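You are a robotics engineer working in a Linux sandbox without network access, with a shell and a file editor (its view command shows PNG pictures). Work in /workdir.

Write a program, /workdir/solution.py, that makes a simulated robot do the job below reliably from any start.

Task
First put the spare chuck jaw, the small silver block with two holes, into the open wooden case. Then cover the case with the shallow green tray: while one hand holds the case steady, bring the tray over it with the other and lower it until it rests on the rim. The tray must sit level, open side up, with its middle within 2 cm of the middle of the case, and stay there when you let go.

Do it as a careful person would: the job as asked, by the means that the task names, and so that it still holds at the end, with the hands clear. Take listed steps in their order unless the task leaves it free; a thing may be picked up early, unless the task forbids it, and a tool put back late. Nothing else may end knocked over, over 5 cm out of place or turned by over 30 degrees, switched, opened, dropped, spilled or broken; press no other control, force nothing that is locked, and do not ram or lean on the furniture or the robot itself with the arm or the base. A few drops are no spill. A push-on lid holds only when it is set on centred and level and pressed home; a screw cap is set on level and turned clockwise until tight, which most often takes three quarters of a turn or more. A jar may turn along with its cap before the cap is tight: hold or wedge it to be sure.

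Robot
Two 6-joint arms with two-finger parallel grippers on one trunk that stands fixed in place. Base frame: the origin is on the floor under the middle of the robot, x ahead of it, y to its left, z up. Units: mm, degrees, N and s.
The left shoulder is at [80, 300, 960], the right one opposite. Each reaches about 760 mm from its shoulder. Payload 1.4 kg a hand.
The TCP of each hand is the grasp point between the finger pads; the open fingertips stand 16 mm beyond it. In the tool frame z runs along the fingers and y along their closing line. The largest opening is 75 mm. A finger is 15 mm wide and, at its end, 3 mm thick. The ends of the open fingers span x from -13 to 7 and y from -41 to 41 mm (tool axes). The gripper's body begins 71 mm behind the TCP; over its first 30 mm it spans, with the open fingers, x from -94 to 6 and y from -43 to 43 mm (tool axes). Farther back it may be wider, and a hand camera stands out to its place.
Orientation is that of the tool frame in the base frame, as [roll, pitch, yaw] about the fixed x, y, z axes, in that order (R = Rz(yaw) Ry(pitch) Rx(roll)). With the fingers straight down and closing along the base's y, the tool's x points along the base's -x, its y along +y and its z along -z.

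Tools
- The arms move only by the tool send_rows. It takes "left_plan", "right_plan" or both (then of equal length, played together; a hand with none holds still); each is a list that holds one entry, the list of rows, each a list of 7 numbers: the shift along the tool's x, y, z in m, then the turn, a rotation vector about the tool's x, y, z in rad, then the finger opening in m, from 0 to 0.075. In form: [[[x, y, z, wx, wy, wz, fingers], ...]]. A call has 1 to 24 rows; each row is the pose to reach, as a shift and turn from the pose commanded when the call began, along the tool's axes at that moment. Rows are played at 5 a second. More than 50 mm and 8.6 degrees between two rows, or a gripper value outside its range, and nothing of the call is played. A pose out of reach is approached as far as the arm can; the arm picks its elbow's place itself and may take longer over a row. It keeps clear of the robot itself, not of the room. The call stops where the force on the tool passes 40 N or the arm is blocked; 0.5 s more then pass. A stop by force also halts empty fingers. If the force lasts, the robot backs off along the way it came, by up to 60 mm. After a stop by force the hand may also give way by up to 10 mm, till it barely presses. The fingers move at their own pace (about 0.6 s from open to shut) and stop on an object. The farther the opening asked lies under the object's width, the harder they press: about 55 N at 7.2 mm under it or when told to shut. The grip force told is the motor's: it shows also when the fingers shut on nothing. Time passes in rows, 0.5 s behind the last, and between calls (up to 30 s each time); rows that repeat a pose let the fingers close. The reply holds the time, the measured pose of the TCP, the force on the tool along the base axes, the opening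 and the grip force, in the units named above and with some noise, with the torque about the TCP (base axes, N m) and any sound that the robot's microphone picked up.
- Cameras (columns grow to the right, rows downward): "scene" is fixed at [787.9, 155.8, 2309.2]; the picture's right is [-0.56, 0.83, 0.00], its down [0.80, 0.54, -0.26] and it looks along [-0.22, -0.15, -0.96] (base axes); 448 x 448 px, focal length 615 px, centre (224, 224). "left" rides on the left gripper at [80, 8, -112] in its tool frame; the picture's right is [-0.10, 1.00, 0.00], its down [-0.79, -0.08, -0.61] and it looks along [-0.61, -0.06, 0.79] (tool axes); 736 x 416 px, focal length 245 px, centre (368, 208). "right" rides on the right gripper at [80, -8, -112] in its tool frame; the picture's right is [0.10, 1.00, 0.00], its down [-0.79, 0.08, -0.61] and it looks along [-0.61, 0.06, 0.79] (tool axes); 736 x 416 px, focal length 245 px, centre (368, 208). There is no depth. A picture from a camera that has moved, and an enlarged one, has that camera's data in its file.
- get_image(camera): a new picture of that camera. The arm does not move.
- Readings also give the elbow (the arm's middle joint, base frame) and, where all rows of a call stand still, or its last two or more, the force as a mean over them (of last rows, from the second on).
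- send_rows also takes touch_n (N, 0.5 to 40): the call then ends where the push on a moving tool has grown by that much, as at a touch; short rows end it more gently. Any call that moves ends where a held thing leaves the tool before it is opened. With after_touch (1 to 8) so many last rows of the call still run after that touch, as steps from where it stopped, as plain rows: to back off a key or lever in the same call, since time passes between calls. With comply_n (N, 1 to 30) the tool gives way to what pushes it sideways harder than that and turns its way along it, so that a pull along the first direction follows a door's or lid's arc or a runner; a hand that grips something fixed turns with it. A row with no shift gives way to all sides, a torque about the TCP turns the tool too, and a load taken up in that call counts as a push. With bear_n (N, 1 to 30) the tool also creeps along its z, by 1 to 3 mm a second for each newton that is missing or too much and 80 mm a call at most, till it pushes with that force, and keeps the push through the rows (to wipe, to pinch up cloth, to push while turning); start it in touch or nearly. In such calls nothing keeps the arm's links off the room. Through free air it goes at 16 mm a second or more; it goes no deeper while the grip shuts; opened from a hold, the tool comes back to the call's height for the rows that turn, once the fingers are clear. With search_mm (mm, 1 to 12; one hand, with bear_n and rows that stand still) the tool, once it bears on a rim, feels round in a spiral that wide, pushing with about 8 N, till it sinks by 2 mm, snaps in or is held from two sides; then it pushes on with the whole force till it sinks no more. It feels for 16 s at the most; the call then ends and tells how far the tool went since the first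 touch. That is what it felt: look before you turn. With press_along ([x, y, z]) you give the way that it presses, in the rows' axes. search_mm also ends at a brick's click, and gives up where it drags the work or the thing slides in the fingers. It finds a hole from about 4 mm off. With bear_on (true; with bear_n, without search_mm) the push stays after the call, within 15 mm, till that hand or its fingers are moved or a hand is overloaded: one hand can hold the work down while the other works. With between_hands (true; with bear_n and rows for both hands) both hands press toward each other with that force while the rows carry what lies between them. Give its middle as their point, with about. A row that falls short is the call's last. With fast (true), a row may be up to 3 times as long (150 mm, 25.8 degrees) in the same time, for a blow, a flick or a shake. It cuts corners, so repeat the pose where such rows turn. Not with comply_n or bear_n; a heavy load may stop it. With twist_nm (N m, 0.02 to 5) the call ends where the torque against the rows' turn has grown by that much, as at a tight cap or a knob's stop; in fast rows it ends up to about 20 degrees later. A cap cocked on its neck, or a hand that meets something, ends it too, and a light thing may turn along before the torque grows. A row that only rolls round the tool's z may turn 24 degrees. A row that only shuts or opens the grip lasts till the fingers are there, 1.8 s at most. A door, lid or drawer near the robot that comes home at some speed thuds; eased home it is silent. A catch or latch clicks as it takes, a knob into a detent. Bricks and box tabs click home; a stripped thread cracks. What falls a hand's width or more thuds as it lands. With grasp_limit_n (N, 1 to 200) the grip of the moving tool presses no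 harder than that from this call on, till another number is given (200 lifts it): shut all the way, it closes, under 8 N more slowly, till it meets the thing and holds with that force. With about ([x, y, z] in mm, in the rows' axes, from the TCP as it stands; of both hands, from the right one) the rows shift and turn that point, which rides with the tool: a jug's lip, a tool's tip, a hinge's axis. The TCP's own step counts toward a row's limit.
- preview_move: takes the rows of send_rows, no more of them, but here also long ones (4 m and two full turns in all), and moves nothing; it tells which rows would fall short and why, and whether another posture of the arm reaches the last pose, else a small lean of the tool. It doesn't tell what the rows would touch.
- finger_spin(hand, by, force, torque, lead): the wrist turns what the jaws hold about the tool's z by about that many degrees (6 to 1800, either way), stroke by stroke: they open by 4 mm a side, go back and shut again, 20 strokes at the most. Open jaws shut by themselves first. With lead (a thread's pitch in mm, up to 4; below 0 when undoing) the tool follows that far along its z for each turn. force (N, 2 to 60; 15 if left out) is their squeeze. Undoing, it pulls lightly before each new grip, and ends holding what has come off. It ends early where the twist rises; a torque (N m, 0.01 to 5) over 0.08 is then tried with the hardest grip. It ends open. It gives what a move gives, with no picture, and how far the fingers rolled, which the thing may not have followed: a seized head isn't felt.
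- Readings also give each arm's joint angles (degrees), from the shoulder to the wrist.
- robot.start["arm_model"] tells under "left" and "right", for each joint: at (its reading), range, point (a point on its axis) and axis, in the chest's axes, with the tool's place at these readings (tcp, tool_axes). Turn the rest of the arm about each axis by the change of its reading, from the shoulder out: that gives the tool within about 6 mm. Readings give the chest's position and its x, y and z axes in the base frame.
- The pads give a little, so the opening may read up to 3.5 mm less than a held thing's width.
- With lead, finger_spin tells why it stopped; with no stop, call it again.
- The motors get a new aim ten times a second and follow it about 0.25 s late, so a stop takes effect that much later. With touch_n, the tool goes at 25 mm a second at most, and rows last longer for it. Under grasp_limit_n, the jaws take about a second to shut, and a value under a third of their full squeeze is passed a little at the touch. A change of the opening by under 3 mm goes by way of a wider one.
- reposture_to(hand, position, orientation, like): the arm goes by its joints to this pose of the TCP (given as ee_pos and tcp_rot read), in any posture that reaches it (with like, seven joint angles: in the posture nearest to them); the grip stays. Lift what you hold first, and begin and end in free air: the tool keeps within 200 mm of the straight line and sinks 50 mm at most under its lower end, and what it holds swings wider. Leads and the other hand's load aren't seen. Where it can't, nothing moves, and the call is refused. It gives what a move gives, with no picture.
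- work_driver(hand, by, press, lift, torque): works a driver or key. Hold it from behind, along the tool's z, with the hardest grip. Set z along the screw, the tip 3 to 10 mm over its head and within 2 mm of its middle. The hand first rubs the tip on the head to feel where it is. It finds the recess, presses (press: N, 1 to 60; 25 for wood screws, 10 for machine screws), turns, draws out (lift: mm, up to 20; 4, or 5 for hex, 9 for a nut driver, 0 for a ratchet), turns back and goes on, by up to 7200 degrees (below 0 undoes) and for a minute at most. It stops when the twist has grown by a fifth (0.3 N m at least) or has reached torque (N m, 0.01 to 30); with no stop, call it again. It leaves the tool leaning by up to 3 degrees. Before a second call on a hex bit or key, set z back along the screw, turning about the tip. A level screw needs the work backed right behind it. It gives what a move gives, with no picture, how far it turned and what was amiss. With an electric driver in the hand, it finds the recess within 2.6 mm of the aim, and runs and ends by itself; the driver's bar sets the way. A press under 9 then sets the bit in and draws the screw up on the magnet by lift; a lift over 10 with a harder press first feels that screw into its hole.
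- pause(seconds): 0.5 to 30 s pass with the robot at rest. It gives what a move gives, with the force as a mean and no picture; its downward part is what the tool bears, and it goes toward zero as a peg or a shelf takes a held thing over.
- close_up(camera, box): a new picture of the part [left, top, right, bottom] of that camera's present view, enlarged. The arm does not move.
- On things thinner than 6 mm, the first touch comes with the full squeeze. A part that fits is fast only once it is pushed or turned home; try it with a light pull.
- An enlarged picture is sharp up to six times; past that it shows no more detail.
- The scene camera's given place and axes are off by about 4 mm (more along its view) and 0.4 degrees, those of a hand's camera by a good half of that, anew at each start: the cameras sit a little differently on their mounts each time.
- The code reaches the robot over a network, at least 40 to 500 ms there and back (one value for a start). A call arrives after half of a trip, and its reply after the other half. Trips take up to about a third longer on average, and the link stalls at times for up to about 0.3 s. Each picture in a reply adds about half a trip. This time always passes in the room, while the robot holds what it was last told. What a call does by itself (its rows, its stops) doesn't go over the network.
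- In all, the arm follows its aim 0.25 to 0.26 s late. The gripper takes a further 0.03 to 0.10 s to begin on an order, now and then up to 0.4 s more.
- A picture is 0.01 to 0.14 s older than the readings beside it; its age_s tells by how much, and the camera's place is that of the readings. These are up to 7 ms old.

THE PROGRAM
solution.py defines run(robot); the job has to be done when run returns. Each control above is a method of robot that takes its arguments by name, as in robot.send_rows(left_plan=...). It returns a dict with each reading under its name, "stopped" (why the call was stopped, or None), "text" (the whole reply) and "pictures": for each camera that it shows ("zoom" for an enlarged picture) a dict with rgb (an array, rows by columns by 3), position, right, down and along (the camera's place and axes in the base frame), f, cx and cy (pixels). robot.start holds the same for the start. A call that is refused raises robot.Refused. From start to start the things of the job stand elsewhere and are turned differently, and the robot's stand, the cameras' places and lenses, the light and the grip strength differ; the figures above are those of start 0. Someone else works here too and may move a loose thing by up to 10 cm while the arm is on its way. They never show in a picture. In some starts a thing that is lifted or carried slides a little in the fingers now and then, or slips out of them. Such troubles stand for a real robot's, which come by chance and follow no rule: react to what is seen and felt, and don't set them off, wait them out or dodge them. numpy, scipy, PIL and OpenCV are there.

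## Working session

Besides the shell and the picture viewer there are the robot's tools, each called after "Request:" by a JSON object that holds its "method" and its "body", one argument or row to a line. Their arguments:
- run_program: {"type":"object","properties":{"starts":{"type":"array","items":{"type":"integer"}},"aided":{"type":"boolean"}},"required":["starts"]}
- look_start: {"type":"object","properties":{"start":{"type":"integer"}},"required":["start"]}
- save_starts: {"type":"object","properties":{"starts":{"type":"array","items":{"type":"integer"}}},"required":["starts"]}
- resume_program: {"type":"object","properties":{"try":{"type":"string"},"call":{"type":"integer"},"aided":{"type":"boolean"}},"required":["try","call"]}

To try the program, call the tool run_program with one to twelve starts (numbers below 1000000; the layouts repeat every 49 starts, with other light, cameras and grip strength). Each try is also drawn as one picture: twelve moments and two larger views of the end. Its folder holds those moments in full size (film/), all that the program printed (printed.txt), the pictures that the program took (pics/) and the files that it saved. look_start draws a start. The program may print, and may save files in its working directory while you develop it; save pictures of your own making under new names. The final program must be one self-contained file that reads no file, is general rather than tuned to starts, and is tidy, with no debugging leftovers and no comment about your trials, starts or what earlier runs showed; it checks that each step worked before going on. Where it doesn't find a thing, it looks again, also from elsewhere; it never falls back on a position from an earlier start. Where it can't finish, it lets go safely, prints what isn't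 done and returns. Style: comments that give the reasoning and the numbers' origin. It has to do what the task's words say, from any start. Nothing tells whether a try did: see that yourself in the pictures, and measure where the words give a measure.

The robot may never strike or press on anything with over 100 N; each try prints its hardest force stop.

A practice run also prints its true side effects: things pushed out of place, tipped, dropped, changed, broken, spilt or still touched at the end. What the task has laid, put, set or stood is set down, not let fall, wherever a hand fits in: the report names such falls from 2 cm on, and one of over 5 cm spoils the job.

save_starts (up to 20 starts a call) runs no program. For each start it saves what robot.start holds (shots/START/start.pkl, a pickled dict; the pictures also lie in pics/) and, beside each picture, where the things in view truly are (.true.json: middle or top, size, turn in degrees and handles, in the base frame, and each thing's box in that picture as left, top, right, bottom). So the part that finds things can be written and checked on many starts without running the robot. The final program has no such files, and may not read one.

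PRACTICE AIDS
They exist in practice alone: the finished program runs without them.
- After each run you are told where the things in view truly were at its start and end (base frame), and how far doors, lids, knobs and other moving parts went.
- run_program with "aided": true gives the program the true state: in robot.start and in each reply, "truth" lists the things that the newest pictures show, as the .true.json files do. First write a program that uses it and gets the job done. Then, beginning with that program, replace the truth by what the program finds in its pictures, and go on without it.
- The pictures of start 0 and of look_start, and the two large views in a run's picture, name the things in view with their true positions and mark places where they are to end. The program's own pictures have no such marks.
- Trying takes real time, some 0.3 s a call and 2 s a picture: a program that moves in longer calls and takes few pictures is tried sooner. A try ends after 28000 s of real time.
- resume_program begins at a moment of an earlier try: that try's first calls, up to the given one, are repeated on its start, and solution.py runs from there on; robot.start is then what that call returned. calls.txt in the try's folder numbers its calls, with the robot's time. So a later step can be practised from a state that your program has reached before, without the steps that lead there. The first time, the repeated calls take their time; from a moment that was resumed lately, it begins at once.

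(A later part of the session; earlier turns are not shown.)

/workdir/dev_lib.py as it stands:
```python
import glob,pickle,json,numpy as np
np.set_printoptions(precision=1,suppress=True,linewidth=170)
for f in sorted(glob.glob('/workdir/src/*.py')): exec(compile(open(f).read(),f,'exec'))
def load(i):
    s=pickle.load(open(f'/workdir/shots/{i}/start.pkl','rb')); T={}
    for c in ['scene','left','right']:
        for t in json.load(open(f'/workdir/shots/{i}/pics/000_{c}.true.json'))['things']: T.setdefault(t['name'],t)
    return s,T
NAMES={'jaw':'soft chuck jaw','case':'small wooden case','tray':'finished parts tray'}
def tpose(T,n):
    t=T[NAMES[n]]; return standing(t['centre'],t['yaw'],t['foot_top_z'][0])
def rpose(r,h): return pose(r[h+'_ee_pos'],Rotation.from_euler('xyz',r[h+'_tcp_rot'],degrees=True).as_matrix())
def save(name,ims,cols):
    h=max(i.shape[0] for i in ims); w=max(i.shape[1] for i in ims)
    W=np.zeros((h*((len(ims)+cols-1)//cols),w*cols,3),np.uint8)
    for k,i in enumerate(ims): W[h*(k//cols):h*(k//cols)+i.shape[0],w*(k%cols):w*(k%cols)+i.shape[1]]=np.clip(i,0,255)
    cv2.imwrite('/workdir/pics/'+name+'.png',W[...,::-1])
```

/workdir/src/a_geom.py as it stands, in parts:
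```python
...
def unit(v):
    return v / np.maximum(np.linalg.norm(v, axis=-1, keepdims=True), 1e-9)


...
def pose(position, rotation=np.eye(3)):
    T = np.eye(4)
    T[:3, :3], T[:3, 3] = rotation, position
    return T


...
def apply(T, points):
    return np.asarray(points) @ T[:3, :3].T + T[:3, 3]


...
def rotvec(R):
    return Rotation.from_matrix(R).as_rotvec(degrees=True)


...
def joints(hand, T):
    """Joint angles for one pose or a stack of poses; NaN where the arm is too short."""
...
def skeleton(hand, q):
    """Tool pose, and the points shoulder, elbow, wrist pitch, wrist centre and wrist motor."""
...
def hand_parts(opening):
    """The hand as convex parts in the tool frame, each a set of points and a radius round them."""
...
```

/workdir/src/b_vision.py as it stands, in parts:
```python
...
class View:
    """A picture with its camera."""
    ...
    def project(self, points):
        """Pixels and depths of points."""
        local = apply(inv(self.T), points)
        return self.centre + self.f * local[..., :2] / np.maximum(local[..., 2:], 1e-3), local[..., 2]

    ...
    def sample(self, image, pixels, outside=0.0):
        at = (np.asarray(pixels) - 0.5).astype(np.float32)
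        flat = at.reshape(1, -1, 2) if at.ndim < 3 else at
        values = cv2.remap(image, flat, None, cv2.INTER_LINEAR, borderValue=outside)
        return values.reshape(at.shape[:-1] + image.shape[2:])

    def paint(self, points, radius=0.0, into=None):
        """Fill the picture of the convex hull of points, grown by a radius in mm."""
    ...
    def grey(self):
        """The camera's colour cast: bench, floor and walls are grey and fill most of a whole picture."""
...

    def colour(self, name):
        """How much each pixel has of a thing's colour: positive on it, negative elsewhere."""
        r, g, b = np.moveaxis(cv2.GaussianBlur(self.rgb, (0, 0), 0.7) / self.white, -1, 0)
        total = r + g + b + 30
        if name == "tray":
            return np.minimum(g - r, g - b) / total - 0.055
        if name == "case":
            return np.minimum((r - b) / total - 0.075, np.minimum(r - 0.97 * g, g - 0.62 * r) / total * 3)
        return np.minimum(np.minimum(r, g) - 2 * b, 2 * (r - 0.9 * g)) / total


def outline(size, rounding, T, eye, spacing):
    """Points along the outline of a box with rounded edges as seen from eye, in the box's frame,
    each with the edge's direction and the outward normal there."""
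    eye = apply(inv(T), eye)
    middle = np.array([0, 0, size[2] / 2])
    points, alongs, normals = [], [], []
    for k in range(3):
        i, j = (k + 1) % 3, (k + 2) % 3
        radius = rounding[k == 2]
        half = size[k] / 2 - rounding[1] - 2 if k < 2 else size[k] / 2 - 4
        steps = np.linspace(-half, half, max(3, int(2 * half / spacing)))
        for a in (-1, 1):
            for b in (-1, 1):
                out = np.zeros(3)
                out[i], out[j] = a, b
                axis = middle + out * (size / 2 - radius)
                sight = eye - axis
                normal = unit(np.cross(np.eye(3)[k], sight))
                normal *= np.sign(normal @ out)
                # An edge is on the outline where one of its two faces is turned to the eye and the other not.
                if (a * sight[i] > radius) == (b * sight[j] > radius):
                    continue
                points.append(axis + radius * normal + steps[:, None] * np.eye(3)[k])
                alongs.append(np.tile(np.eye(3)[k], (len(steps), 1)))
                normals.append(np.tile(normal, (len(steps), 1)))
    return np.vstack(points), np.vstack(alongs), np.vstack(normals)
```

View /workdir/pics/a.png

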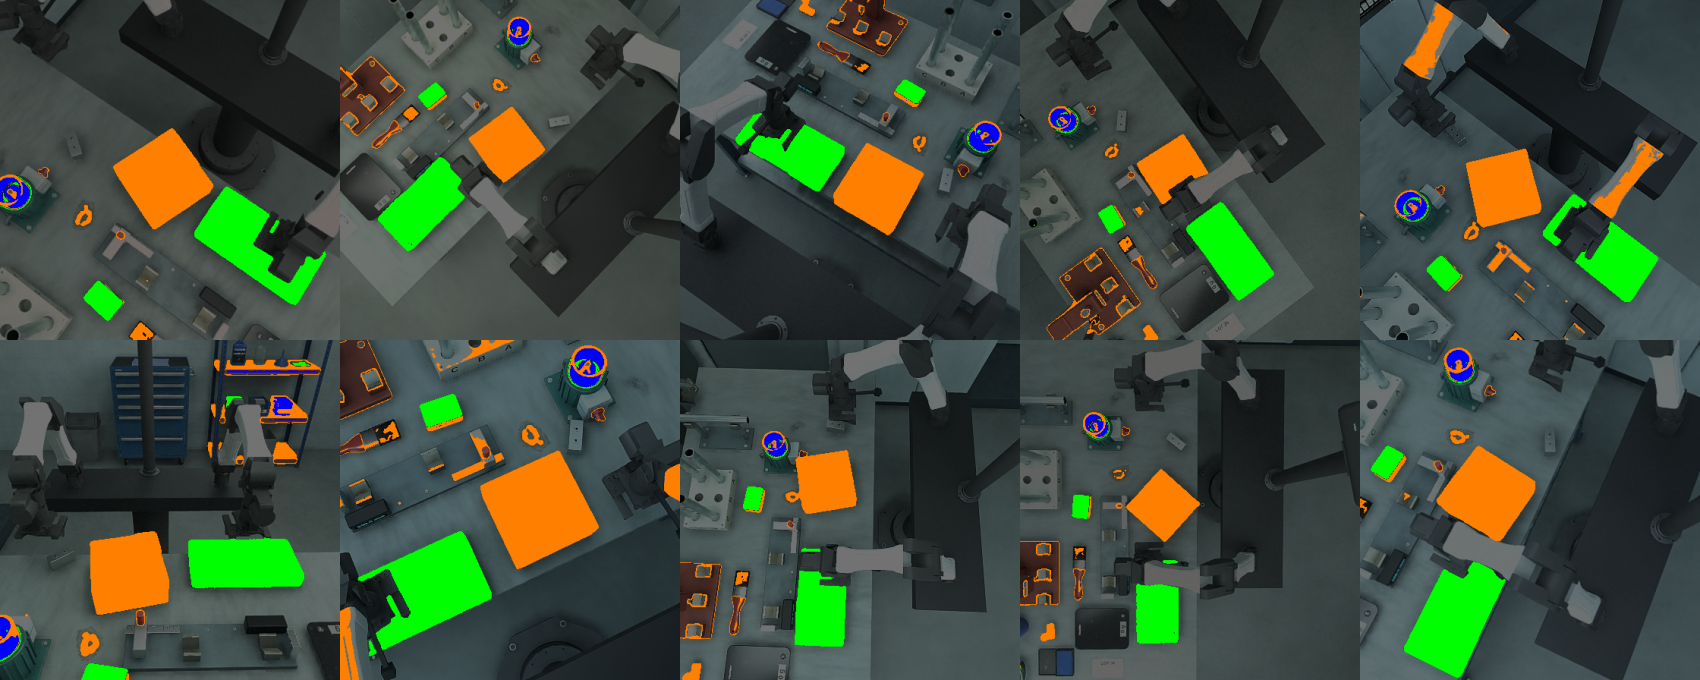

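View /workdir/pics/b.png

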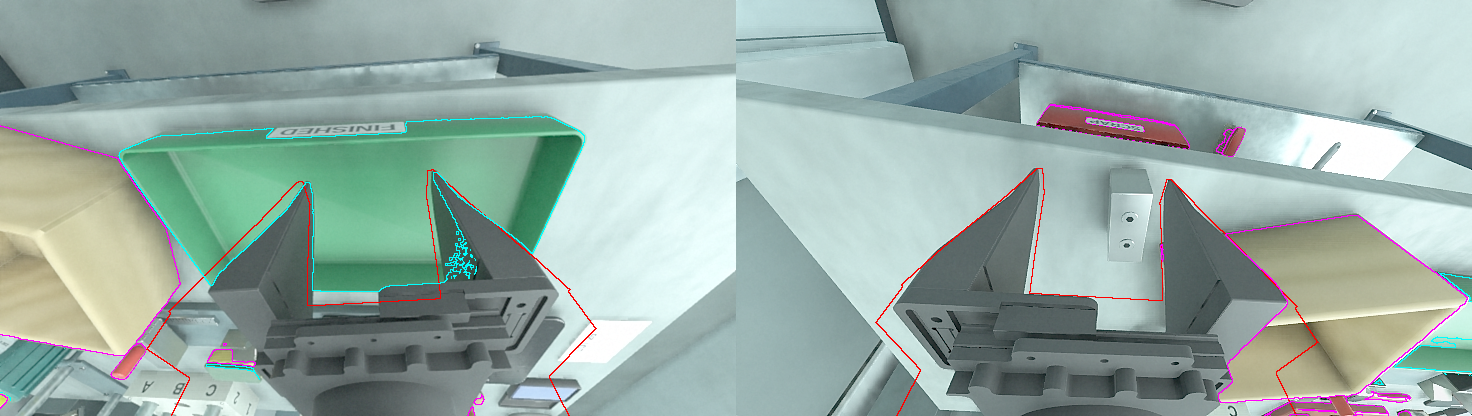

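```bash
cd /workdir; python3 - <<'E'
s=open('src/b_vision.py').read()
s=s.replace('''        if name == "case":
            return np.minimum((r - b) / total - 0.075, np.minimum(r - 0.97 * g, g - 0.62 * r) / total * 3)
''','''        if name == "case":
            # Overexposed white would pass for wood once the cast is taken out, so blue has to be low as it came, too.
            warm = np.minimum(r - b - 0.075 * total, r * self.white[0] - b * self.white[2] - 0.03 * total)
            return np.minimum(warm, 3 * np.minimum(r - 0.97 * g, g - 0.66 * r)) / total
''')
s=s.replace('''    def colour(self, name):
        """How much each pixel has of a thing's colour: positive on it, negative elsewhere."""
        r, g, b = np.moveaxis(cv2.GaussianBlur(self.rgb, (0, 0), 0.7) / self.white, -1, 0)
        total = r + g + b + 30
        if name == "tray":
            return np.minimum(g - r, g - b) / total - 0.055
''','''    def channels(self):
        return np.moveaxis(cv2.GaussianBlur(self.rgb, (0, 0), 0.7) / self.white, -1, 0)

    def tint(self, name):
        """A thing's colour against grey of any brightness. It is linear, so it is at half height on an edge."""
        r, g, b = self.channels()
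        return g - (r + b) / 2 if name == "tray" else r - b

    def colour(self, name):
        """Positive on pixels that have a thing's colour, negative elsewhere."""
        r, g, b = self.channels()
        total = r + g + b + 30
        if name == "tray":
            return (np.minimum(g - r, g - b) - 4) / total - 0.045
''')
s+='''

# Size, and the radii of the level and of the upright edges.
SHAPES = {"case": (CASE, (4.0, 4.0)), "tray": (TRAY, (1.0, 9.0))}


class Fit:
    """A fitted pose, with what supports it."""

    def __init__(self, T, share=0.0, seen=0.0, spread=None):
        self.T = T
        self.share = share      # part of the outline in view that was found where the pose has it
        self.seen = seen        # length of outline found, mm
        self.spread = np.full(6, 99.0) if spread is None else spread   # standard errors, mm and degrees


def moved(T, step, pivot):
    R = Rotation.from_rotvec(step[3:], degrees=True).as_matrix()
    return pose(pivot + step[:3] + R @ (T[:3, 3] - pivot), R @ T[:3, :3])


def find_edges(view, name, maps, T, reach):
    """For points on the outline of a pose, the nearest place across it where the thing's colour ends.
    Gives the points, their normals in the picture, the edges' pixels and which were found."""
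    inside, tint = maps
    points, alongs, normals = outline(*SHAPES[name], T, view.T[:3, 3], 4.0)
    pixels, depth = view.project(apply(T, points))
    along = unit(view.project(apply(T, points + alongs))[0] - pixels)
    across = along[:, ::-1] * [1, -1]
    across *= np.sign(((view.project(apply(T, points + normals))[0] - pixels) * across).sum(1))[:, None]
    hidden = view.hidden.astype(np.float32)
    keep = (depth > 25) & (view.sample(hidden, pixels, 1.0) < 0.5)
    points, pixels, across = points[keep], pixels[keep], across[keep]
    if len(points) == 0:
        return points, across, pixels, np.zeros(0, bool)
    steps = np.arange(-reach - 4, reach + 5)
    lines = pixels[:, None] + steps[None, :, None] * across[:, None]
    runs = np.lib.stride_tricks.sliding_window_view
    window = runs(view.sample(inside, lines), 9, axis=1)
    blocked = runs(view.sample(hidden, lines, 1.0), 9, axis=1).max(-1) > 0.1
    step = (window[..., :4].mean(-1) - window[..., 5:].mean(-1)) * ~blocked
    offsets = steps[4:-4]
    best = np.argmax(np.where(step > 0.6, step - 0.3 * abs(offsets) / reach, 0), 1)
    rows = np.arange(len(best))
    found = step[rows, best] > 0.6
    edges = pixels + offsets[best, None] * across
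    # The mask's rim depends on its threshold; the steepest fall of the tint does not.
    fine = np.arange(-3.5, 3.6, 0.5)
    profile = view.sample(tint, edges[:, None] + fine[None, :, None] * across[:, None])
    fall = np.maximum(profile[:, :-1] - profile[:, 1:], 0) ** 2 + 1e-6
    edges = edges + ((fall @ (fine[1:] - 0.25)) / fall.sum(1))[:, None] * across
    clear = ~blocked[:, reach]
    return points[clear | found], across[clear | found], edges[clear | found], found[clear | found]


def fit_outline(view, name, start, sigma, pivot=None, reach=40, maps=None):
    """Move the pose `start` until its outline lies on the rim of the thing's colour. sigma says how far
    start may be out (3 shifts, 3 turns about pivot); it holds whatever the picture leaves open."""
    pivot = start[:3, 3] if pivot is None else pivot
    maps = maps or ((view.colour(name) > 0).astype(np.float32), view.tint(name))
    sigma, step = np.asarray(sigma, float), np.zeros(6)
    reaches = [r for r in (80, 80, 56, 40, 40, 28, 20, 14, 10, 7, 5, 4, 4) if r <= reach]
    for r in reaches:
        points, across, edges, found = find_edges(view, name, maps, moved(start, step, pivot), r)
        if found.sum() < 12:
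            return Fit(start)
        points, across, edges = points[found], across[found], edges[found]

        def misses(x):
            return ((view.project(apply(moved(start, x, pivot), points))[0] - edges) * across).sum(1)

        for _ in range(3):
            miss = misses(step)
            slopes = np.stack([(misses(step + 0.01 * e) - miss) / 0.01 for e in np.eye(6)], 1)
            # Neighbouring points err alike, so a dozen of them count as one measurement good to 0.7 px.
            weight = 1 / (1 + (miss / (0.3 * r)) ** 2) ** 2 / (12 * max(0.7, 0.1 * r) ** 2)
            normal = slopes.T @ (weight[:, None] * slopes) + np.diag(sigma ** -2)
            step = step - np.linalg.solve(normal, slopes.T @ (weight * miss) + step / sigma ** 2)
    good = (abs(misses(step)) < 2.0).sum()
    return Fit(moved(start, step, pivot), good / len(found), 4.0 * good, np.sqrt(np.diag(np.linalg.inv(normal))))
'''
open('src/b_vision.py','w').write(s)
E
cat >> dev_lib.py <<'E'
def draw(v,name,T,im=None,c=(255,0,0)):
    im=v.rgb.copy() if im is None else im
    pts=outline(*SHAPES[name],T,v.T[:3,3],4.0)[0]; px,d=v.project(apply(T,pts))
    for u in px[d>20]:
        if abs(u).max()<2000: cv2.circle(im,(int(u[0]),int(u[1])),1,c,-1)
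    return im
E
cat > dev_t2.py <<'E'
from dev_lib import *
import time
ims=[]
for st in (0,7,39):
    T,S,Z,L=pickle.load(open(f'runs/007_start{st}/data.pkl','rb'))
    w=View(S).grey()
    for n,z in zip(('case','tray'),Z):
        v=View(z); v.white=w
        for sig in ([30,30,.01,.01,.01,10],[30,30,30,10,10,10]):
            f=fit_outline(v,n,tpose(T,n),sig); print(st,n,'scene',f.T[:3,3]-tpose(T,n)[:3,3],rotvec(f.T[:3,:3]@tpose(T,n)[:3,:3].T),'share %.2f'%f.share,f.spread)
    for h,name,p,R,r,P in L:
        n='tray' if 'tray' in name else 'case'; v=View(P); v.white=v.grey(); H=rpose(r,h)
        for pts,rad in hand_parts(75): v.paint(apply(H,pts),rad+2,v.hidden)
        t0=time.time(); f=fit_outline(v,n,tpose(T,n),[12,12,12,5,5,5],H[:3,3],56)
        E=tpose(T,n)@inv(f.T); Ht=E@H
        print(h[0],n,'q',joints(h,H).round(),'lag',H[:3,3]-p,'| dp',Ht[:3,3]-H[:3,3],'rot base',rotvec(E[:3,:3]),'tool',rotvec(H[:3,:3].T@Ht[:3,:3]),'%.2f'%f.share,f.spread[:3].max().round(1),f.spread[3:].max().round(1))
        if st==7: ims.append(draw(v,n,f.T,draw(v,n,tpose(T,n),c=(0,0,255)))[::2,::2])
save('a',ims,5)
E
python3 dev_t2.py
```

```text
0 case scene [-1.1  3.2 -0. ] [ 0.   0.  -0.3] share 0.93 [0.3 0.2 0.  0.  0.  0.2]
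0 case scene [-2.8  2.1 -9.9] [ 0.3  0.2 -0.1] share 1.00 [0.5 0.3 2.9 0.6 0.6 0.1]
0 tray scene [-6.4  2.1 -0. ] [-0.   0.   0.3] share 0.68 [0.3 0.3 0.  0.  0.  0.2]
0 tray scene [ -9.5   2.8 -13. ] [1.1 8.1 0.2] share 0.96 [0.6 1.  3.7 1.7 0.9 0.2]
l tray q [-2. 10. 93. 58. -5. 34.] lag [-3.2  0.3  0.9] | dp [-9.4  3.7  2.6] rot base [-0.6 -3.4  0.7] tool [-1.8 -3.  -0.5] 0.80 5.0 0.9
l tray q [-19.  -7. 113.  47.  23. -33.] lag [ 0.8 -0.4 -0.7] | dp [-6.4 -2.9  5.2] rot base [-0.9 -3.   1.5] tool [ 0.6 -2.5 -2.3] 0.95 2.2 0.4
l tray q [-16.  23.  71.  79.  22. -73.] lag [-1.4 -0.7  2.2] | dp [-7.9 -0.1  6.8] rot base [-1.2 -3.8  0.3] tool [ 3.4 -1.  -1.8] 1.00 3.2 0.9
l tray q [ 23.  17.  88.  71. -36.  88.] lag [ 0.2  1.  -2.5] | dp [-13.4  11.6   6.4] rot base [ 1.3 -1.4  1.5] tool [-2.3  0.7 -0.1] 0.89 5.9 1.2
l tray q [ -4.  19.  76.  73.   8. -61.] lag [-1.2  0.2  0.8] | dp [-4.8  0.1  7. ] rot base [-0.5 -2.9  0.9] tool [ 2.5 -1.3 -1.4] 1.00 4.0 1.1
l case q [-62.  33.  67.  59.  39. -68.] lag [-3.1 -0.4  2.5] | dp [ -8.3 -10.3   0.5] rot base [-1.9 -2.1  1.2] tool [ 1.1 -1.8 -2.3] 1.00 1.2 0.4
l case q [-62.  28.  71.  56.  35. -40.] lag [ 1.8  0.6 -4.4] | dp [-6.2 -9.2  0.3] rot base [-1.7 -1.7  1.6] tool [-0.2 -1.8 -2.3] 0.99 2.7 0.5
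l case q [-33.  36.  59.  60. -24.  49.] lag [-0.6  1.1  2.8] | dp [-6.1 -4.6  0.5] rot base [ 0.1 -1.3  1.8] tool [-2.1  0.1 -0.7] 0.98 1.2 0.4
l case q [-52.  24.  80.  42.  18. -17.] lag [ 1.1 -1.4 -2.7] | dp [-6.2 -5.1  1.3] rot base [-1.6 -1.5  0.9] tool [-0.1 -2.  -1.3] 0.91 2.9 0.7
r case q [ 35.  35.  52.  78. -11.  13.] lag [-2.2  1.6  4.2] | dp [-6.4  1.5 -2.5] rot base [-0.1 -0.7 -3.8] tool [ 1.5 -0.1  3.6] 0.96 3.0 0.9
r case q [ 14.  -2. 112.  35.  23. -23.] lag [ 1.5 -0.1 -1.4] | dp [-8.2 -1.1 -3.3] rot base [ 0.5  2.4 -3.8] tool [1.  1.  4.3] 0.92 1.9 0.7
r case q [ 31.  -4. 108.  42.  -4.  -1.] lag [-0.1 -0.6 -6. ] | dp [-6.1 -1.5 -3.7] rot base [ 0.9  0.9 -4. ] tool [1.2 0.6 4. ] 0.97 1.6 0.5
r case q [ 50.  17.  84.  63. -35.  51.] lag [-0.9 -0.   0.1] | dp [-3.2 -0.2 -4.4] rot base [ 1.2 -2.1 -3. ] tool [ 0.8 -1.5  3.5] 0.90 2.2 0.5
r case q [ 41. -10. 120.  30. -21.  27.] lag [ 0.8  1.5 -0.7] | dp [-5.1  0.6 -4.6] rot base [ 1.3 -0.1 -3. ] tool [ 1.2 -0.5  3.1] 1.00 1.2 0.4
r case q [ 27.  28.  59.  76.   5. -26.] lag [-1.8  0.2  2.8] | dp [-8.7 -1.9 -1.6] rot base [-0.8  0.5 -4.2] tool [1.3 1.1 3.9] 1.00 1.8 0.6
r case q [ 23.  22.  65.  76.  11. -49.] lag [ 1.4  0.5 -2.6] | dp [-8.8 -4.6 -1. ] rot base [-0.9  1.1 -4.2] tool [0.6 1.6 4.1] 1.00 3.2 0.7
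r case q [ 31.  29.  62.  79. -13.  90.] lag [-0.5 -1.1  2.5] | dp [ 3.1  1.  -0.5] rot base [-0.5 -1.1 -4.4] tool [ 0.3 -1.8  4.2] 1.00 3.3 0.9
r case q [ 45.  16.  87.  56. -28.  33.] lag [ 0.9  1.3 -1.6] | dp [-4.  -0.3 -3.9] rot base [ 1.  -1.3 -3.6] tool [ 1.4 -0.7  3.6] 0.93 2.1 0.5
7 case scene [-5.9 -0.5  0. ] [ 0. -0.  0.] share 1.00 [0.2 0.2 0.  0.  0.  0.2]
7 case scene [-6.7  1.   4.4] [ 0.1  0.5 -0.2] share 1.00 [0.4 0.5 1.6 0.6 0.5 0.2]
7 tray scene [-4.   1.5  0. ] [ 0.  -0.  -0.1] share 1.00 [0.2 0.3 0.  0.  0.  0.1]
7 tray scene [-3.3  1.2  3. ] [ 0.3 -3.1 -0.1] share 1.00 [0.3 0.5 1.8 1.3 0.8 0.2]
l tray q [24. 13. 90. 58. -5. 34.] lag [-2.  -0.3  0.4] | dp [-3.6  1.6  1.6] rot base [-1.1 -1.   3.7] tool [-0.3 -0.7 -3.9] 0.88 2.8 0.6
l tray q [  8.  -5. 111.  47.  22. -32.] lag [ 0.8 -0.2 -0.6] | dp [-2.9 -2.6  3.1] rot base [-0.7 -2.1  3.8] tool [-0.5 -0.8 -4.3] 0.82 2.8 0.7
l tray q [ 11.  25.  68.  80.  22. -72.] lag [-0.9 -1.7  1.7] | dp [ 1.  -5.   2.2] rot base [ 1.  -1.5  3.6] tool [-0.1 -1.2 -3.8] 1.00 4.9 1.0
l tray q [ 49.  19.  85.  71. -36.  88.] lag [-0.2 -0.1 -3.4] | dp [-3.9  0.2 -0.8] rot base [-2.   0.7  3.1] tool [-0.2 -0.5 -3.7] 0.87 2.0 0.5
l tray q [ 23.  22.  73.  74.   8. -61.] lag [-1.4 -1.2  0.1] | dp [0.6 1.6 1.9] rot base [ 0.2 -0.7  4. ] tool [-0.2 -0.7 -4. ] 1.00 5.1 1.1
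l case q [-59.  12.  97.  55.  40. -76.] lag [ 0.6 -2.  -2.4] | dp [0.5 1.1 0.9] rot base [-2.1 -1.1  3.2] tool [-0.4 -0.7 -3.9] 0.97 1.8 0.5
l case q [-60.   6.  99.  54.  37. -47.] lag [ 1.1 -0.5 -1.1] | dp [0.1 1.  2. ] rot base [-2.3 -0.8  3.1] tool [-0.4 -0.6 -3.9] 0.65 3.4 0.8
l case q [-36.  31.  59.  75.  -1.  21.] lag [-1.6  1.5  2.5] | dp [-0.9 -0.1  0.5] rot base [-0.2 -0.1  4. ] tool [-1.   0.  -3.9] 0.77 1.9 0.6
l case q [-22.  12.  94.  50. -25.  51.] lag [ 2.2  0.1 -1.1] | dp [-1.1  0.5  0.1] rot base [-0.3  1.6  3.5] tool [-0.6  0.3 -3.8] 0.99 2.2 0.5
r case q [43. 37. 47. 76. -4. 23.] lag [-1.3  2.6  4.6] | dp [-3.4 -9.   2. ] rot base [-0.7  1.   2.7] tool [-0.6  1.3 -2.6] 0.84 2.2 0.8
r case q [ 32.  12.  96.  39.  18. -18.] lag [ 1.   0.2 -3.2] | dp [-0.6 -5.9 -1.8] rot base [-1.6  0.6  0.6] tool [-0.   1.7 -0.6] 1.00 1.6 0.6
r case q [ 30.   6. 103.  35.  22. -21.] lag [ 0.2  0.3 -2. ] | dp [-0.9 -5.5 -2.4] rot base [-1.7  0.6  0.5] tool [ 0.   1.8 -0.5] 0.99 1.7 0.6
r case q [46.  5. 99. 42. -4. -1.] lag [ 0.   0.5 -6.8] | dp [ 0.3 -6.9  1.3] rot base [-1.7  1.3  0.6] tool [-0.1  2.1 -0.9] 0.97 1.6 0.5
r case q [ 63.  25.  71.  65. -35.  49.] lag [-1.4 -0.6  2.1] | dp [-3.  -5.2 -2. ] rot base [-2.  -0.2  0.9] tool [ 1.1 -0.1 -2. ] 0.89 2.4 0.6
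r case q [ 54.  -1. 112.  29. -20.  25.] lag [ 1.2  1.3 -0.2] | dp [-2.3 -4.7 -2.8] rot base [-2.4  0.   0.6] tool [ 1.2  1.  -1.9] 0.98 1.6 0.6
r case q [ 57.  23.  76.  57. -27.  31.] lag [-0.4 -1.   1.9] | dp [-1.6 -6.1 -1.4] rot base [-2.   0.1  0.6] tool [ 1.1  0.6 -1.7] 0.92 2.0 0.6
r case q [39.  8. 96. 42.  7. -9.] lag [ 0.9  0.6 -0.5] | dp [-0.3 -6.5 -0.5] rot base [-1.8  0.7  0.7] tool [ 0.1  1.8 -0.9] 0.97 1.5 0.5
r case q [ 40.  -7. 118.  26.   3.  10.] lag [ 0.7  0.5 -0.9] | dp [-1.3 -6.4 -2.4] rot base [-2.2  0.3  0.7] tool [ 0.9  1.6 -1.5] 0.97 1.2 0.4
39 case scene [-0.7  6.2 -0. ] [-0.  -0.  -0.3] share 0.95 [0.3 0.2 0.  0.  0.  0.2]
39 case scene [-4.1  5.  -4.6] [-0.1 -0.1 -0.3] share 1.00 [1.  0.5 0.9 0.3 0.4 0.2]
39 tray scene [-2.1  0.8 -0. ] [-0.  -0.  -0.3] share 0.50 [0.3 0.4 0.  0.  0.  0.2]
39 tray scene [-12.1   8.4 -13.1] [ 0.1 -0.9 -0.4] share 0.98 [1.3 0.6 1.3 0.4 0.3 0.4]
l tray q [ 1. 10. 92. 58. -5. 34.] lag [-1.2  0.5  2.6] | dp [-1.7 -1.4 -8.7] rot base [-4.3  3.4  1.9] tool [ 4.5  0.8 -3.5] 0.86 3.5 0.7
l tray q [-16.  -7. 113.  47.  22. -32.] lag [ 0.4 -0.  -1. ] | dp [ -0.2   5.4 -12.8] rot base [-3.1  3.6  1.4] tool [ 0.5  4.5 -1.8] 0.98 2.1 0.5
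l tray q [-12.  23.  71.  79.  22. -73.] lag [-0.2 -2.3  1.3] | dp [ 1.   4.4 -6.7] rot base [-2.8  3.7  2.6] tool [-2.8  4.2 -1.6] 1.00 3.9 1.1
l tray q [ 26.  17.  87.  71. -37.  89.] lag [-0.1  0.1 -3.9] | dp [-4.4  0.1  5.3] rot base [-5.5  2.9  3.3] tool [ 2.  -3.3 -5.9] 0.93 5.8 0.9
l tray q [ -0.  19.  76.  74.   8. -62.] lag [-1.3  0.6  0.9] | dp [ 2.5  2.5 -5.2] rot base [-3.7  3.8  2.8] tool [-2.2  4.8 -2.9] 1.00 5.5 1.6
l case q [-54.  39.  57.  62.  39. -68.] lag [-2.1 -1.   4.2] | dp [  9.9  15.5 -17.2] rot base [0.5 5.  1.2] tool [-2.7  4.3  0.1] 1.00 1.1 0.4
l case q [-54.  34.  62.  59.  34. -39.] lag [ 0.7  0.5 -4.6] | dp [ 11.4  15.2 -17.1] rot base [0.9 5.2 1.5] tool [-0.9  5.4 -0.3] 1.00 1.4 0.5
l case q [-27.  44.  46.  64. -24.  48.] lag [-0.2  1.6  1.2] | dp [ -0.6   8.1 -10.2] rot base [-0.4  6.6  1.9] tool [ 4.4  1.  -5.2] 0.97 1.1 0.4
l case q [-44.  29.  72.  45.  18. -17.] lag [-0.9 -0.2 -2.7] | dp [  7.2  11.8 -17.4] rot base [0.4 5.8 1. ] tool [ 1.   5.6 -1.5] 0.94 1.9 0.5
r case q [ 17.  12.  96.  35.  21. -20.] lag [-2.6 -1.   1.4] | dp [-1.5 -3.6 -2.2] rot base [-0.2  2.1 -1.4] tool [-0.1  1.5  2. ] 0.97 1.9 0.5
r case q [31. 12. 90. 43. -4. -1.] lag [-0.8  0.  -5.9] | dp [-0.6 -5.8 -2.5] rot base [ 0.2  1.7 -1.1] tool [-0.2  1.5  1.4] 0.91 1.5 0.6
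r case q [ 47.  34.  59.  68. -34.  47.] lag [-1.5 -0.3  2.5] | dp [-1.3 -4.1 -1.8] rot base [-0.1  0.6 -1. ] tool [0.7 0.7 0.7] 0.98 1.9 0.5
r case q [ 39.   6. 105.  29. -19.  24.] lag [ 0.7  0.8 -3. ] | dp [-2.6 -4.2 -2.7] rot base [ 0.   1.4 -0.8] tool [0.5 1.3 0.8] 1.00 1.3 0.5
r case q [ 43.  32.  63.  61. -27.  30.] lag [-0.9 -0.9  2.1] | dp [-0.7 -5.  -1.5] rot base [-0.3  0.8 -1.3] tool [0.9 1.  0.8] 0.96 1.4 0.5
r case q [25. 16. 86. 44.  6. -8.] lag [ 1.5 -0.8 -2.4] | dp [-1.5 -4.6 -2.2] rot base [-0.4  1.7 -1.7] tool [0.4 1.6 1.8] 0.91 2.8 0.7
r case q [ 26.   1. 110.  26.   3.  11.] lag [ 1.5 -0.3 -1.4] | dp [-1.3 -6.4 -4. ] rot base [ 0.3  1.7 -1.1] tool [0.3 1.3 1.6] 0.94 1.7 0.5
r case q [ 19.  48.  36.  78.  24. -48.] lag [0.4 0.7 3.8] | dp [-0.1 -4.9 -1.7] rot base [-0.4  1.7 -1.1] tool [-0.7  0.9  1.7] 0.99 1.1 0.4
r case q [ 37.  29.  67.  57. -16.  15.] lag [ 0.4  1.1 -1.7] | dp [-1.7 -3.9 -1.6] rot base [-0.3  1.1 -1.2] tool [0.5 1.3 0.9] 0.92 1.5 0.5
```

```bash
cd /workdir; cat > dev_t3.py <<'E'
from dev_lib import *
ims=[]
for st in (0,39):
    T,S,Z,L=pickle.load(open(f'runs/007_start{st}/data.pkl','rb'))
    v=View(Z[1]); v.white=View(S).grey(); f=fit_outline(v,'tray',tpose(T,'tray'),[30,30,.01,.01,.01,10])
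    ims.append(cv2.resize(v.rgb,None,fx=2,fy=2,interpolation=cv2.INTER_CUBIC)[(0 if st==0 else 250):][:520])
    pts=outline(*SHAPES['tray'],f.T,v.T[:3,3],8.0)[0]; px,d=v.project(apply(f.T,pts))
    for u in px: cv2.circle(ims[-1],(int(2*u[0]),int(2*u[1])-(0 if st==0 else 250)),1,(255,0,0),-1)
save('a',ims,2)
E
python3 dev_t3.py
```

```text
(no output)
```

View /workdir/pics/a.png

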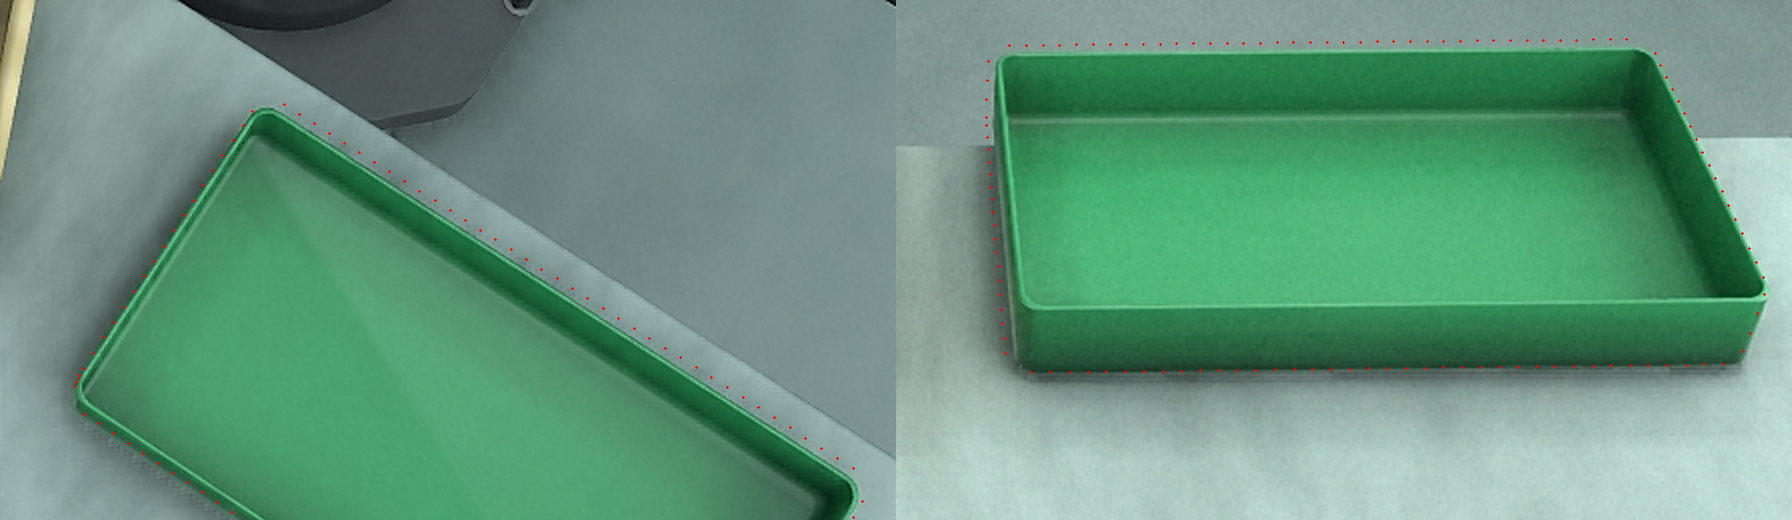

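```bash
cd /workdir; python3 - <<'E'
s=open('src/b_vision.py').read()
s=s.replace('''        radius = rounding[k == 2]
        half = size[k] / 2 - rounding[1] - 2 if k < 2 else size[k] / 2 - 4
''','''        half = size[k] / 2 - 2 - (rounding[2] if k < 2 else rounding[0])
''').replace('''                out[i], out[j] = a, b
''','''                out[i], out[j] = a, b
                radius = rounding[{-1: 0, 1: 1, 0: 2}[out[2]]]
''').replace('''# Size, and the radii of the level and of the upright edges.
SHAPES = {"case": (CASE, (4.0, 4.0)), "tray": (TRAY, (1.0, 9.0))}''','''# Size, and the radii of the lower, upper and upright edges.
SHAPES = {"case": (CASE, (4.0, 4.0, 4.0)), "tray": (TRAY, (6.0, 1.0, 9.0))}''')
open('src/b_vision.py','w').write(s)
E
cat > dev_t4.py <<'E'
from dev_lib import *
from scipy.optimize import least_squares
for n in ('tray','case'):
    V=[]
    for st in (0,7,39):
        T,S,Z,L=pickle.load(open(f'runs/007_start{st}/data.pkl','rb'))
        v=View(Z[n=='tray']); v.white=View(S).grey(); V.append([v,tpose(T,n),[30,30,3,.3,.3,10],None])
        for h,name,p,R,r,P in L:
            if n not in name: continue
            v=View(P); v.white=v.grey(); H=rpose(r,h)
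            for pts,rad in hand_parts(75): v.paint(apply(H,pts),rad+2,v.hidden)
            V.append([v,tpose(T,n),[12,12,12,5,5,5],H[:3,3]])
    for it in range(3):
        rowsA=[];rowsb=[]
        for v,T0,sig,piv in V:
            f=fit_outline(v,n,T0,sig,piv,56); maps=((v.colour(n) > 0).astype(np.float32), v.tint(n))
            pts,ac,ed,fo=find_edges(v,n,maps,f.T,5); pts,ac,ed=pts[fo],ac[fo],ed[fo]
            res=lambda TT,P: ((v.project(apply(TT,P))[0]-ed)*ac).sum(1)
            m=res(f.T,pts); ok=abs(m)<3
            Jp=np.stack([(res(moved(f.T,.01*e,f.T[:3,3]),pts)-m)/.01 for e in np.eye(6)],1)
            size=SHAPES[n][0]; low=(pts[:,2]<7); top=pts[:,2]>size[2]-4.5; mid=~low&~top
            ex=(abs(pts[:,0])>size[0]/2-8)*np.sign(pts[:,0]); ey=(abs(pts[:,1])>size[1]/2-8)*np.sign(pts[:,1]); z=0*ex
            D=[np.stack([ex*top,z,z],1),np.stack([z,ey*top,z],1),np.stack([z,z,top],1),np.stack([ex*low,z,z],1),np.stack([z,ey*low,z],1),np.stack([z,z,-1.*low],1),np.stack([ex*mid,ey*mid,z],1)]
            Js=np.stack([(res(f.T,pts+.01*d)-m)/.01 for d in D]+[np.ones(len(m))],1)
            Jp,Js,m=Jp[ok],Js[ok],m[ok]
            Jp=np.vstack([Jp,np.diag(2/np.array(sig))]); Js=np.vstack([Js,np.zeros((6,8))]); st_=np.r_[f.T[:3,3]-T0[:3,3],0,0,0]*(piv is None); m=np.r_[m,2*st_/np.array(sig)]
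            Pn=np.eye(len(m))-Jp@np.linalg.pinv(Jp); rowsA.append(Pn@Js); rowsb.append(Pn@m)
        A=np.vstack(rowsA); b=np.concatenate(rowsb); x=-np.linalg.solve(A.T@A+np.eye(8)*2,A.T@b)
        print(n,'top dx,dy,dz, low dx,dy,dz, vert, pxbias',np.round(x,2).tolist(),'rms',b.std().round(2),(b+A@x).std().round(2)); break
E
python3 dev_t4.py
```

```text
tray top dx,dy,dz, low dx,dy,dz, vert, pxbias [-0.0, 0.66, 0.21, -1.85, -1.82, 0.82, -0.7, -0.47] rms 0.46 0.35
case top dx,dy,dz, low dx,dy,dz, vert, pxbias [0.08, -0.14, 0.94, -0.12, 0.01, 0.78, 0.03, -0.65] rms 0.39 0.37
```

```bash
cd /workdir; python3 - <<'E'
s=open('src/b_vision.py').read()
s=s.replace('(TRAY, (6.0, 1.0, 9.0))','(TRAY, (9.0, 1.0, 11.0))')
s=s.replace('''    # The mask's rim depends on its threshold; the steepest fall of the tint does not.
''','''    # The mask's rim depends on its threshold; the steepest fall of the tint does not.
    # Shading on the rounded edges puts that fall half a pixel inside the outline.
''').replace("/ fall.sum(1))[:, None] * across","/ fall.sum(1) + 0.5)[:, None] * across")
open('src/b_vision.py','w').write(s)
E
cat > dev_t5.py <<'E'
from dev_lib import *
from scipy.optimize import least_squares
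for st in (0,7,39):
    T,S,Z,L=pickle.load(open(f'runs/007_start{st}/data.pkl','rb'))
    for n,z in zip(('case','tray'),Z):
        v=View(z); v.white=View(S).grey()
        f=fit_outline(v,n,tpose(T,n),[30,30,30,10,10,10]); print(st,n,'scene',f.T[:3,3]-tpose(T,n)[:3,3],rotvec(f.T[:3,:3]@tpose(T,n)[:3,:3].T),'share %.2f'%f.share,f.spread)
    for hand in ('left','right'):
        O=[]
        for h,name,p,R,r,P in L:
            if h!=hand: continue
            n='tray' if 'tray' in name else 'case'; v=View(P); v.white=v.grey(); H=rpose(r,h)
            for pts,rad in hand_parts(75): v.paint(apply(H,pts),rad+2,v.hidden)
            f=fit_outline(v,n,tpose(T,n),[15,15,15,6,6,6],H[:3,3],56)
            maps=((v.colour(n) > 0).astype(np.float32), v.tint(n))
            pts,ac,ed,fo=find_edges(v,n,maps,f.T,5)
            O.append((v,n,H,joints(h,H),pts[fo],ac[fo],ed[fo],f))
        def model(x,q,H,mode):
            dq=x[:6].copy()
            T0,P=skeleton(hand,q)
            if mode>=2:
                o=np.array([np.cos(np.radians(q[0])),np.sin(np.radians(q[0])),0]); tip=T0[:3,3]-80*T0[:3,2]
                for j,k in ((1,0),(2,1),(3,2)): dq[j]+=x[14+j]*((tip-P[k])@o)/300
            return skeleton(hand,q+dq)[0]@inv(T0)@H@moved(np.eye(4),x[6:12]*(mode>=1),np.array([80,0,-112.]))
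        for mode in (0,1,2):
            def res(x):
                out=[]
                for v,n,H,q,pts,ac,ed,f in O:
                    Ht=model(x,q,H,mode); Tn=tpose(T,n)
                    if n=='case': Tn=moved(Tn,np.array([x[12],x[13],0,0,0,x[14]]),Tn[:3,3])
                    out.append(((v.project(apply(H@inv(Ht)@Tn,pts))[0]-ed)*ac).sum(1)/3)
                return np.concatenate(out+[x[:6]/4,x[6:9]/(8 if mode else 1),x[9:12]/(3 if mode else 1),x[12:15]/0.3,x[15:]/1])
            s=least_squares(res,np.zeros(18),loss='soft_l1',f_scale=0.5)
            e=np.array([gap(model(s.x,q,H,mode),tpose(T,n)@inv(f.T)@H) for v,n,H,q,pts,ac,ed,f in O])
            print('   ',hand,mode,'rms px %.2f'%(3*s.fun[:-18].std()),'dq',s.x[:6],'mount',s.x[6:12],'sag',s.x[15:],'pose err',e.mean(0),e.max(0))
E
python3 dev_t5.py
```

```text
0 case scene [-1.8  3.  -5.1] [ 0.4  0.1 -0.1] share 1.00 [0.5 0.3 3.  0.6 0.6 0.1]
0 tray scene [-2.9  3.  -8.1] [ 1.8 -6.4 -0.2] share 0.98 [1.  0.8 2.8 1.2 1.4 0.3]
    left 0 rms px 2.04 dq [-0.9  0.7 -1.3  0.3  1.1 -2.1] mount [ 0. -0. -0. -0. -0.  0.] sag [0. 0. 0.] pose err [9.9 2.2] [25.   6.2]
    left 1 rms px 1.64 dq [-0.6  0.9 -1.9  0.6  1.1 -1.8] mount [ 2.9 -2.5 -2.4 -0.2  0.  -0.1] sag [0. 0. 0.] pose err [9.6 2.2] [24.   5.9]
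    left 2 rms px 1.18 dq [-0.5 -4.5  0.5 -1.8  0.9 -1.6] mount [ 0.5 -3.8 -2.1 -0.5  0.4  0.1] sag [ 2.2  1.8 -3.5] pose err [7.6 1.5] [18.6  4.7]
    right 0 rms px 1.60 dq [ 0.4  0.   0.7  0.3 -1.6  6.4] mount [-0. -0. -0.  0. -0. -0.] sag [0. 0. 0.] pose err [2.6 2.2] [3.7 2.7]
    right 1 rms px 0.95 dq [-0.2 -0.2  0.6  0.2 -1.   4.3] mount [ 2.4  6.5  0.1  0.6  0.  -0. ] sag [0. 0. 0.] pose err [2.5 1. ] [4.6 1.4]
    right 2 rms px 0.94 dq [-0.2  0.   1.8 -0.  -1.1  4.5] mount [ 2.1  6.6 -0.3  0.7  0.  -0. ] sag [-0.3 -0.9  0.2] pose err [2.5 1.1] [4.3 1.5]
7 case scene [-7.1  2.4  8. ] [ 0.2  0.5 -0.2] share 1.00 [0.4 0.5 1.6 0.6 0.5 0.2]
7 tray scene [-4.4  1.   6.7] [ 0.1 -1.6 -0.1] share 1.00 [0.4 0.5 1.8 1.3 1.3 0.2]
    left 0 rms px 2.28 dq [ 0.6 -0.2 -0.1  0.1  0.1 -3.4] mount [0. 0. 0. 0. 0. 0.] sag [0. 0. 0.] pose err [6.3 1. ] [20.8  3.1]
    left 1 rms px 1.89 dq [-0.2 -0.4  0.7 -0.6  0.5 -3. ] mount [ 0.2  0.2 -0.  -0.1 -0.3 -1.3] sag [0. 0. 0.] pose err [5.1 1. ] [19.7  2.6]
    left 2 rms px 1.78 dq [-0.4 -1.1 -2.   0.3  0.6 -2.6] mount [ 1.9  0.8  2.8  0.1 -0.3 -1.8] sag [0.7 1.9 1.1] pose err [4.7 0.9] [18.4  2.5]
    right 0 rms px 1.43 dq [-0.   0.4 -0.1  1.  -0.5 -1. ] mount [ 0.  0. -0.  0.  0. -0.] sag [0. 0. 0.] pose err [2.7 0.8] [5.5 1.8]
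    right 1 rms px 1.20 dq [-0.1 -0.1  0.2  0.7 -0.6 -0.5] mount [-2.6  0.6 -2.1  0.3  1.1 -0.5] sag [0. 0. 0.] pose err [3. 1.] [4.6 2.1]
    right 2 rms px 1.17 dq [-0.2  0.3 -1.2  1.3 -0.5 -0.6] mount [-0.9  0.9 -0.9  0.3  0.9 -0.6] sag [-0.1  0.6  0.4] pose err [2.8 1. ] [4.2 2. ]
39 case scene [-2.   5.3 -2.3] [-0.1 -0.  -0.3] share 1.00 [1.1 0.5 0.9 0.3 0.4 0.2]
39 tray scene [-5.4  6.5 -8.1] [-0.5  1.   0.3] share 0.99 [1.5 0.6 1.5 0.4 0.3 0.4]
    left 0 rms px 3.31 dq [ 2.1  3.1 -2.6  3.  -3.7 -1.6] mount [ 0.  0. -0. -0. -0.  0.] sag [0. 0. 0.] pose err [9.  1.5] [21.8  4.4]
    left 1 rms px 2.23 dq [ 2.9  2.2 -1.7  3.  -4.1 -0.8] mount [-4.4 -3.   6.   0.1  0.   0.3] sag [0. 0. 0.] pose err [7.  1.5] [19.4  4.7]
    left 2 rms px 1.59 dq [  2.    5.  -15.5   6.6  -3.4  -1.1] mount [-1.8 -0.9 11.2  0.4  0.2 -0.3] sag [-1.1 10.8 -6.8] pose err [6.9 1.1] [20.5  5.2]
    right 0 rms px 1.28 dq [-0.5 -0.   0.7  0.3 -0.   0.8] mount [-0. -0.  0. -0.  0. -0.] sag [0. 0. 0.] pose err [2.3 0.6] [3.2 1. ]
    right 1 rms px 1.10 dq [-0.2  0.3  0.2  0.5 -0.1  0.9] mount [-2.6 -0.3 -2.2  0.1  0.6  0.6] sag [0. 0. 0.] pose err [1.3 0.5] [2.7 0.7]
    right 2 rms px 1.05 dq [-0.2  2.1 -0.1  0.9 -0.2  0.4] mount [-1.8 -1.9 -2.9 -0.4  0.4  0.9] sag [-1.  -0.3 -0.5] pose err [1.4 0.4] [2.3 0.7]
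```

```bash
cd /workdir; cat > dev_t3.py <<'E'
from dev_lib import *
ims=[]
for st,k in ((0,1),(7,0),(7,3),(39,3)):
    T,S,Z,L=pickle.load(open(f'runs/007_start{st}/data.pkl','rb'))
    h,name,p,R,r,P=L[k]; v=View(P); v.white=v.grey(); H=rpose(r,h)
    for pts,rad in hand_parts(75): v.paint(apply(H,pts),rad+2,v.hidden)
    f=fit_outline(v,'tray',tpose(T,'tray'),[15,15,15,6,6,6],H[:3,3],56)
    im=cv2.resize(255*(v.rgb/255)**.8,None,fx=1.6,fy=1.6,interpolation=cv2.INTER_CUBIC)
    pts=outline(*SHAPES['tray'],f.T,v.T[:3,3],8.0)[0]; px,d=v.project(apply(f.T,pts))
    for u in px: cv2.circle(im,(int(1.6*u[0]),int(1.6*u[1])),1,(255,0,0),-1)
    ims.append(im[:380,150:1080])
save('a',ims,2)
E
python3 dev_t3.py
```

```text
(no output)
```

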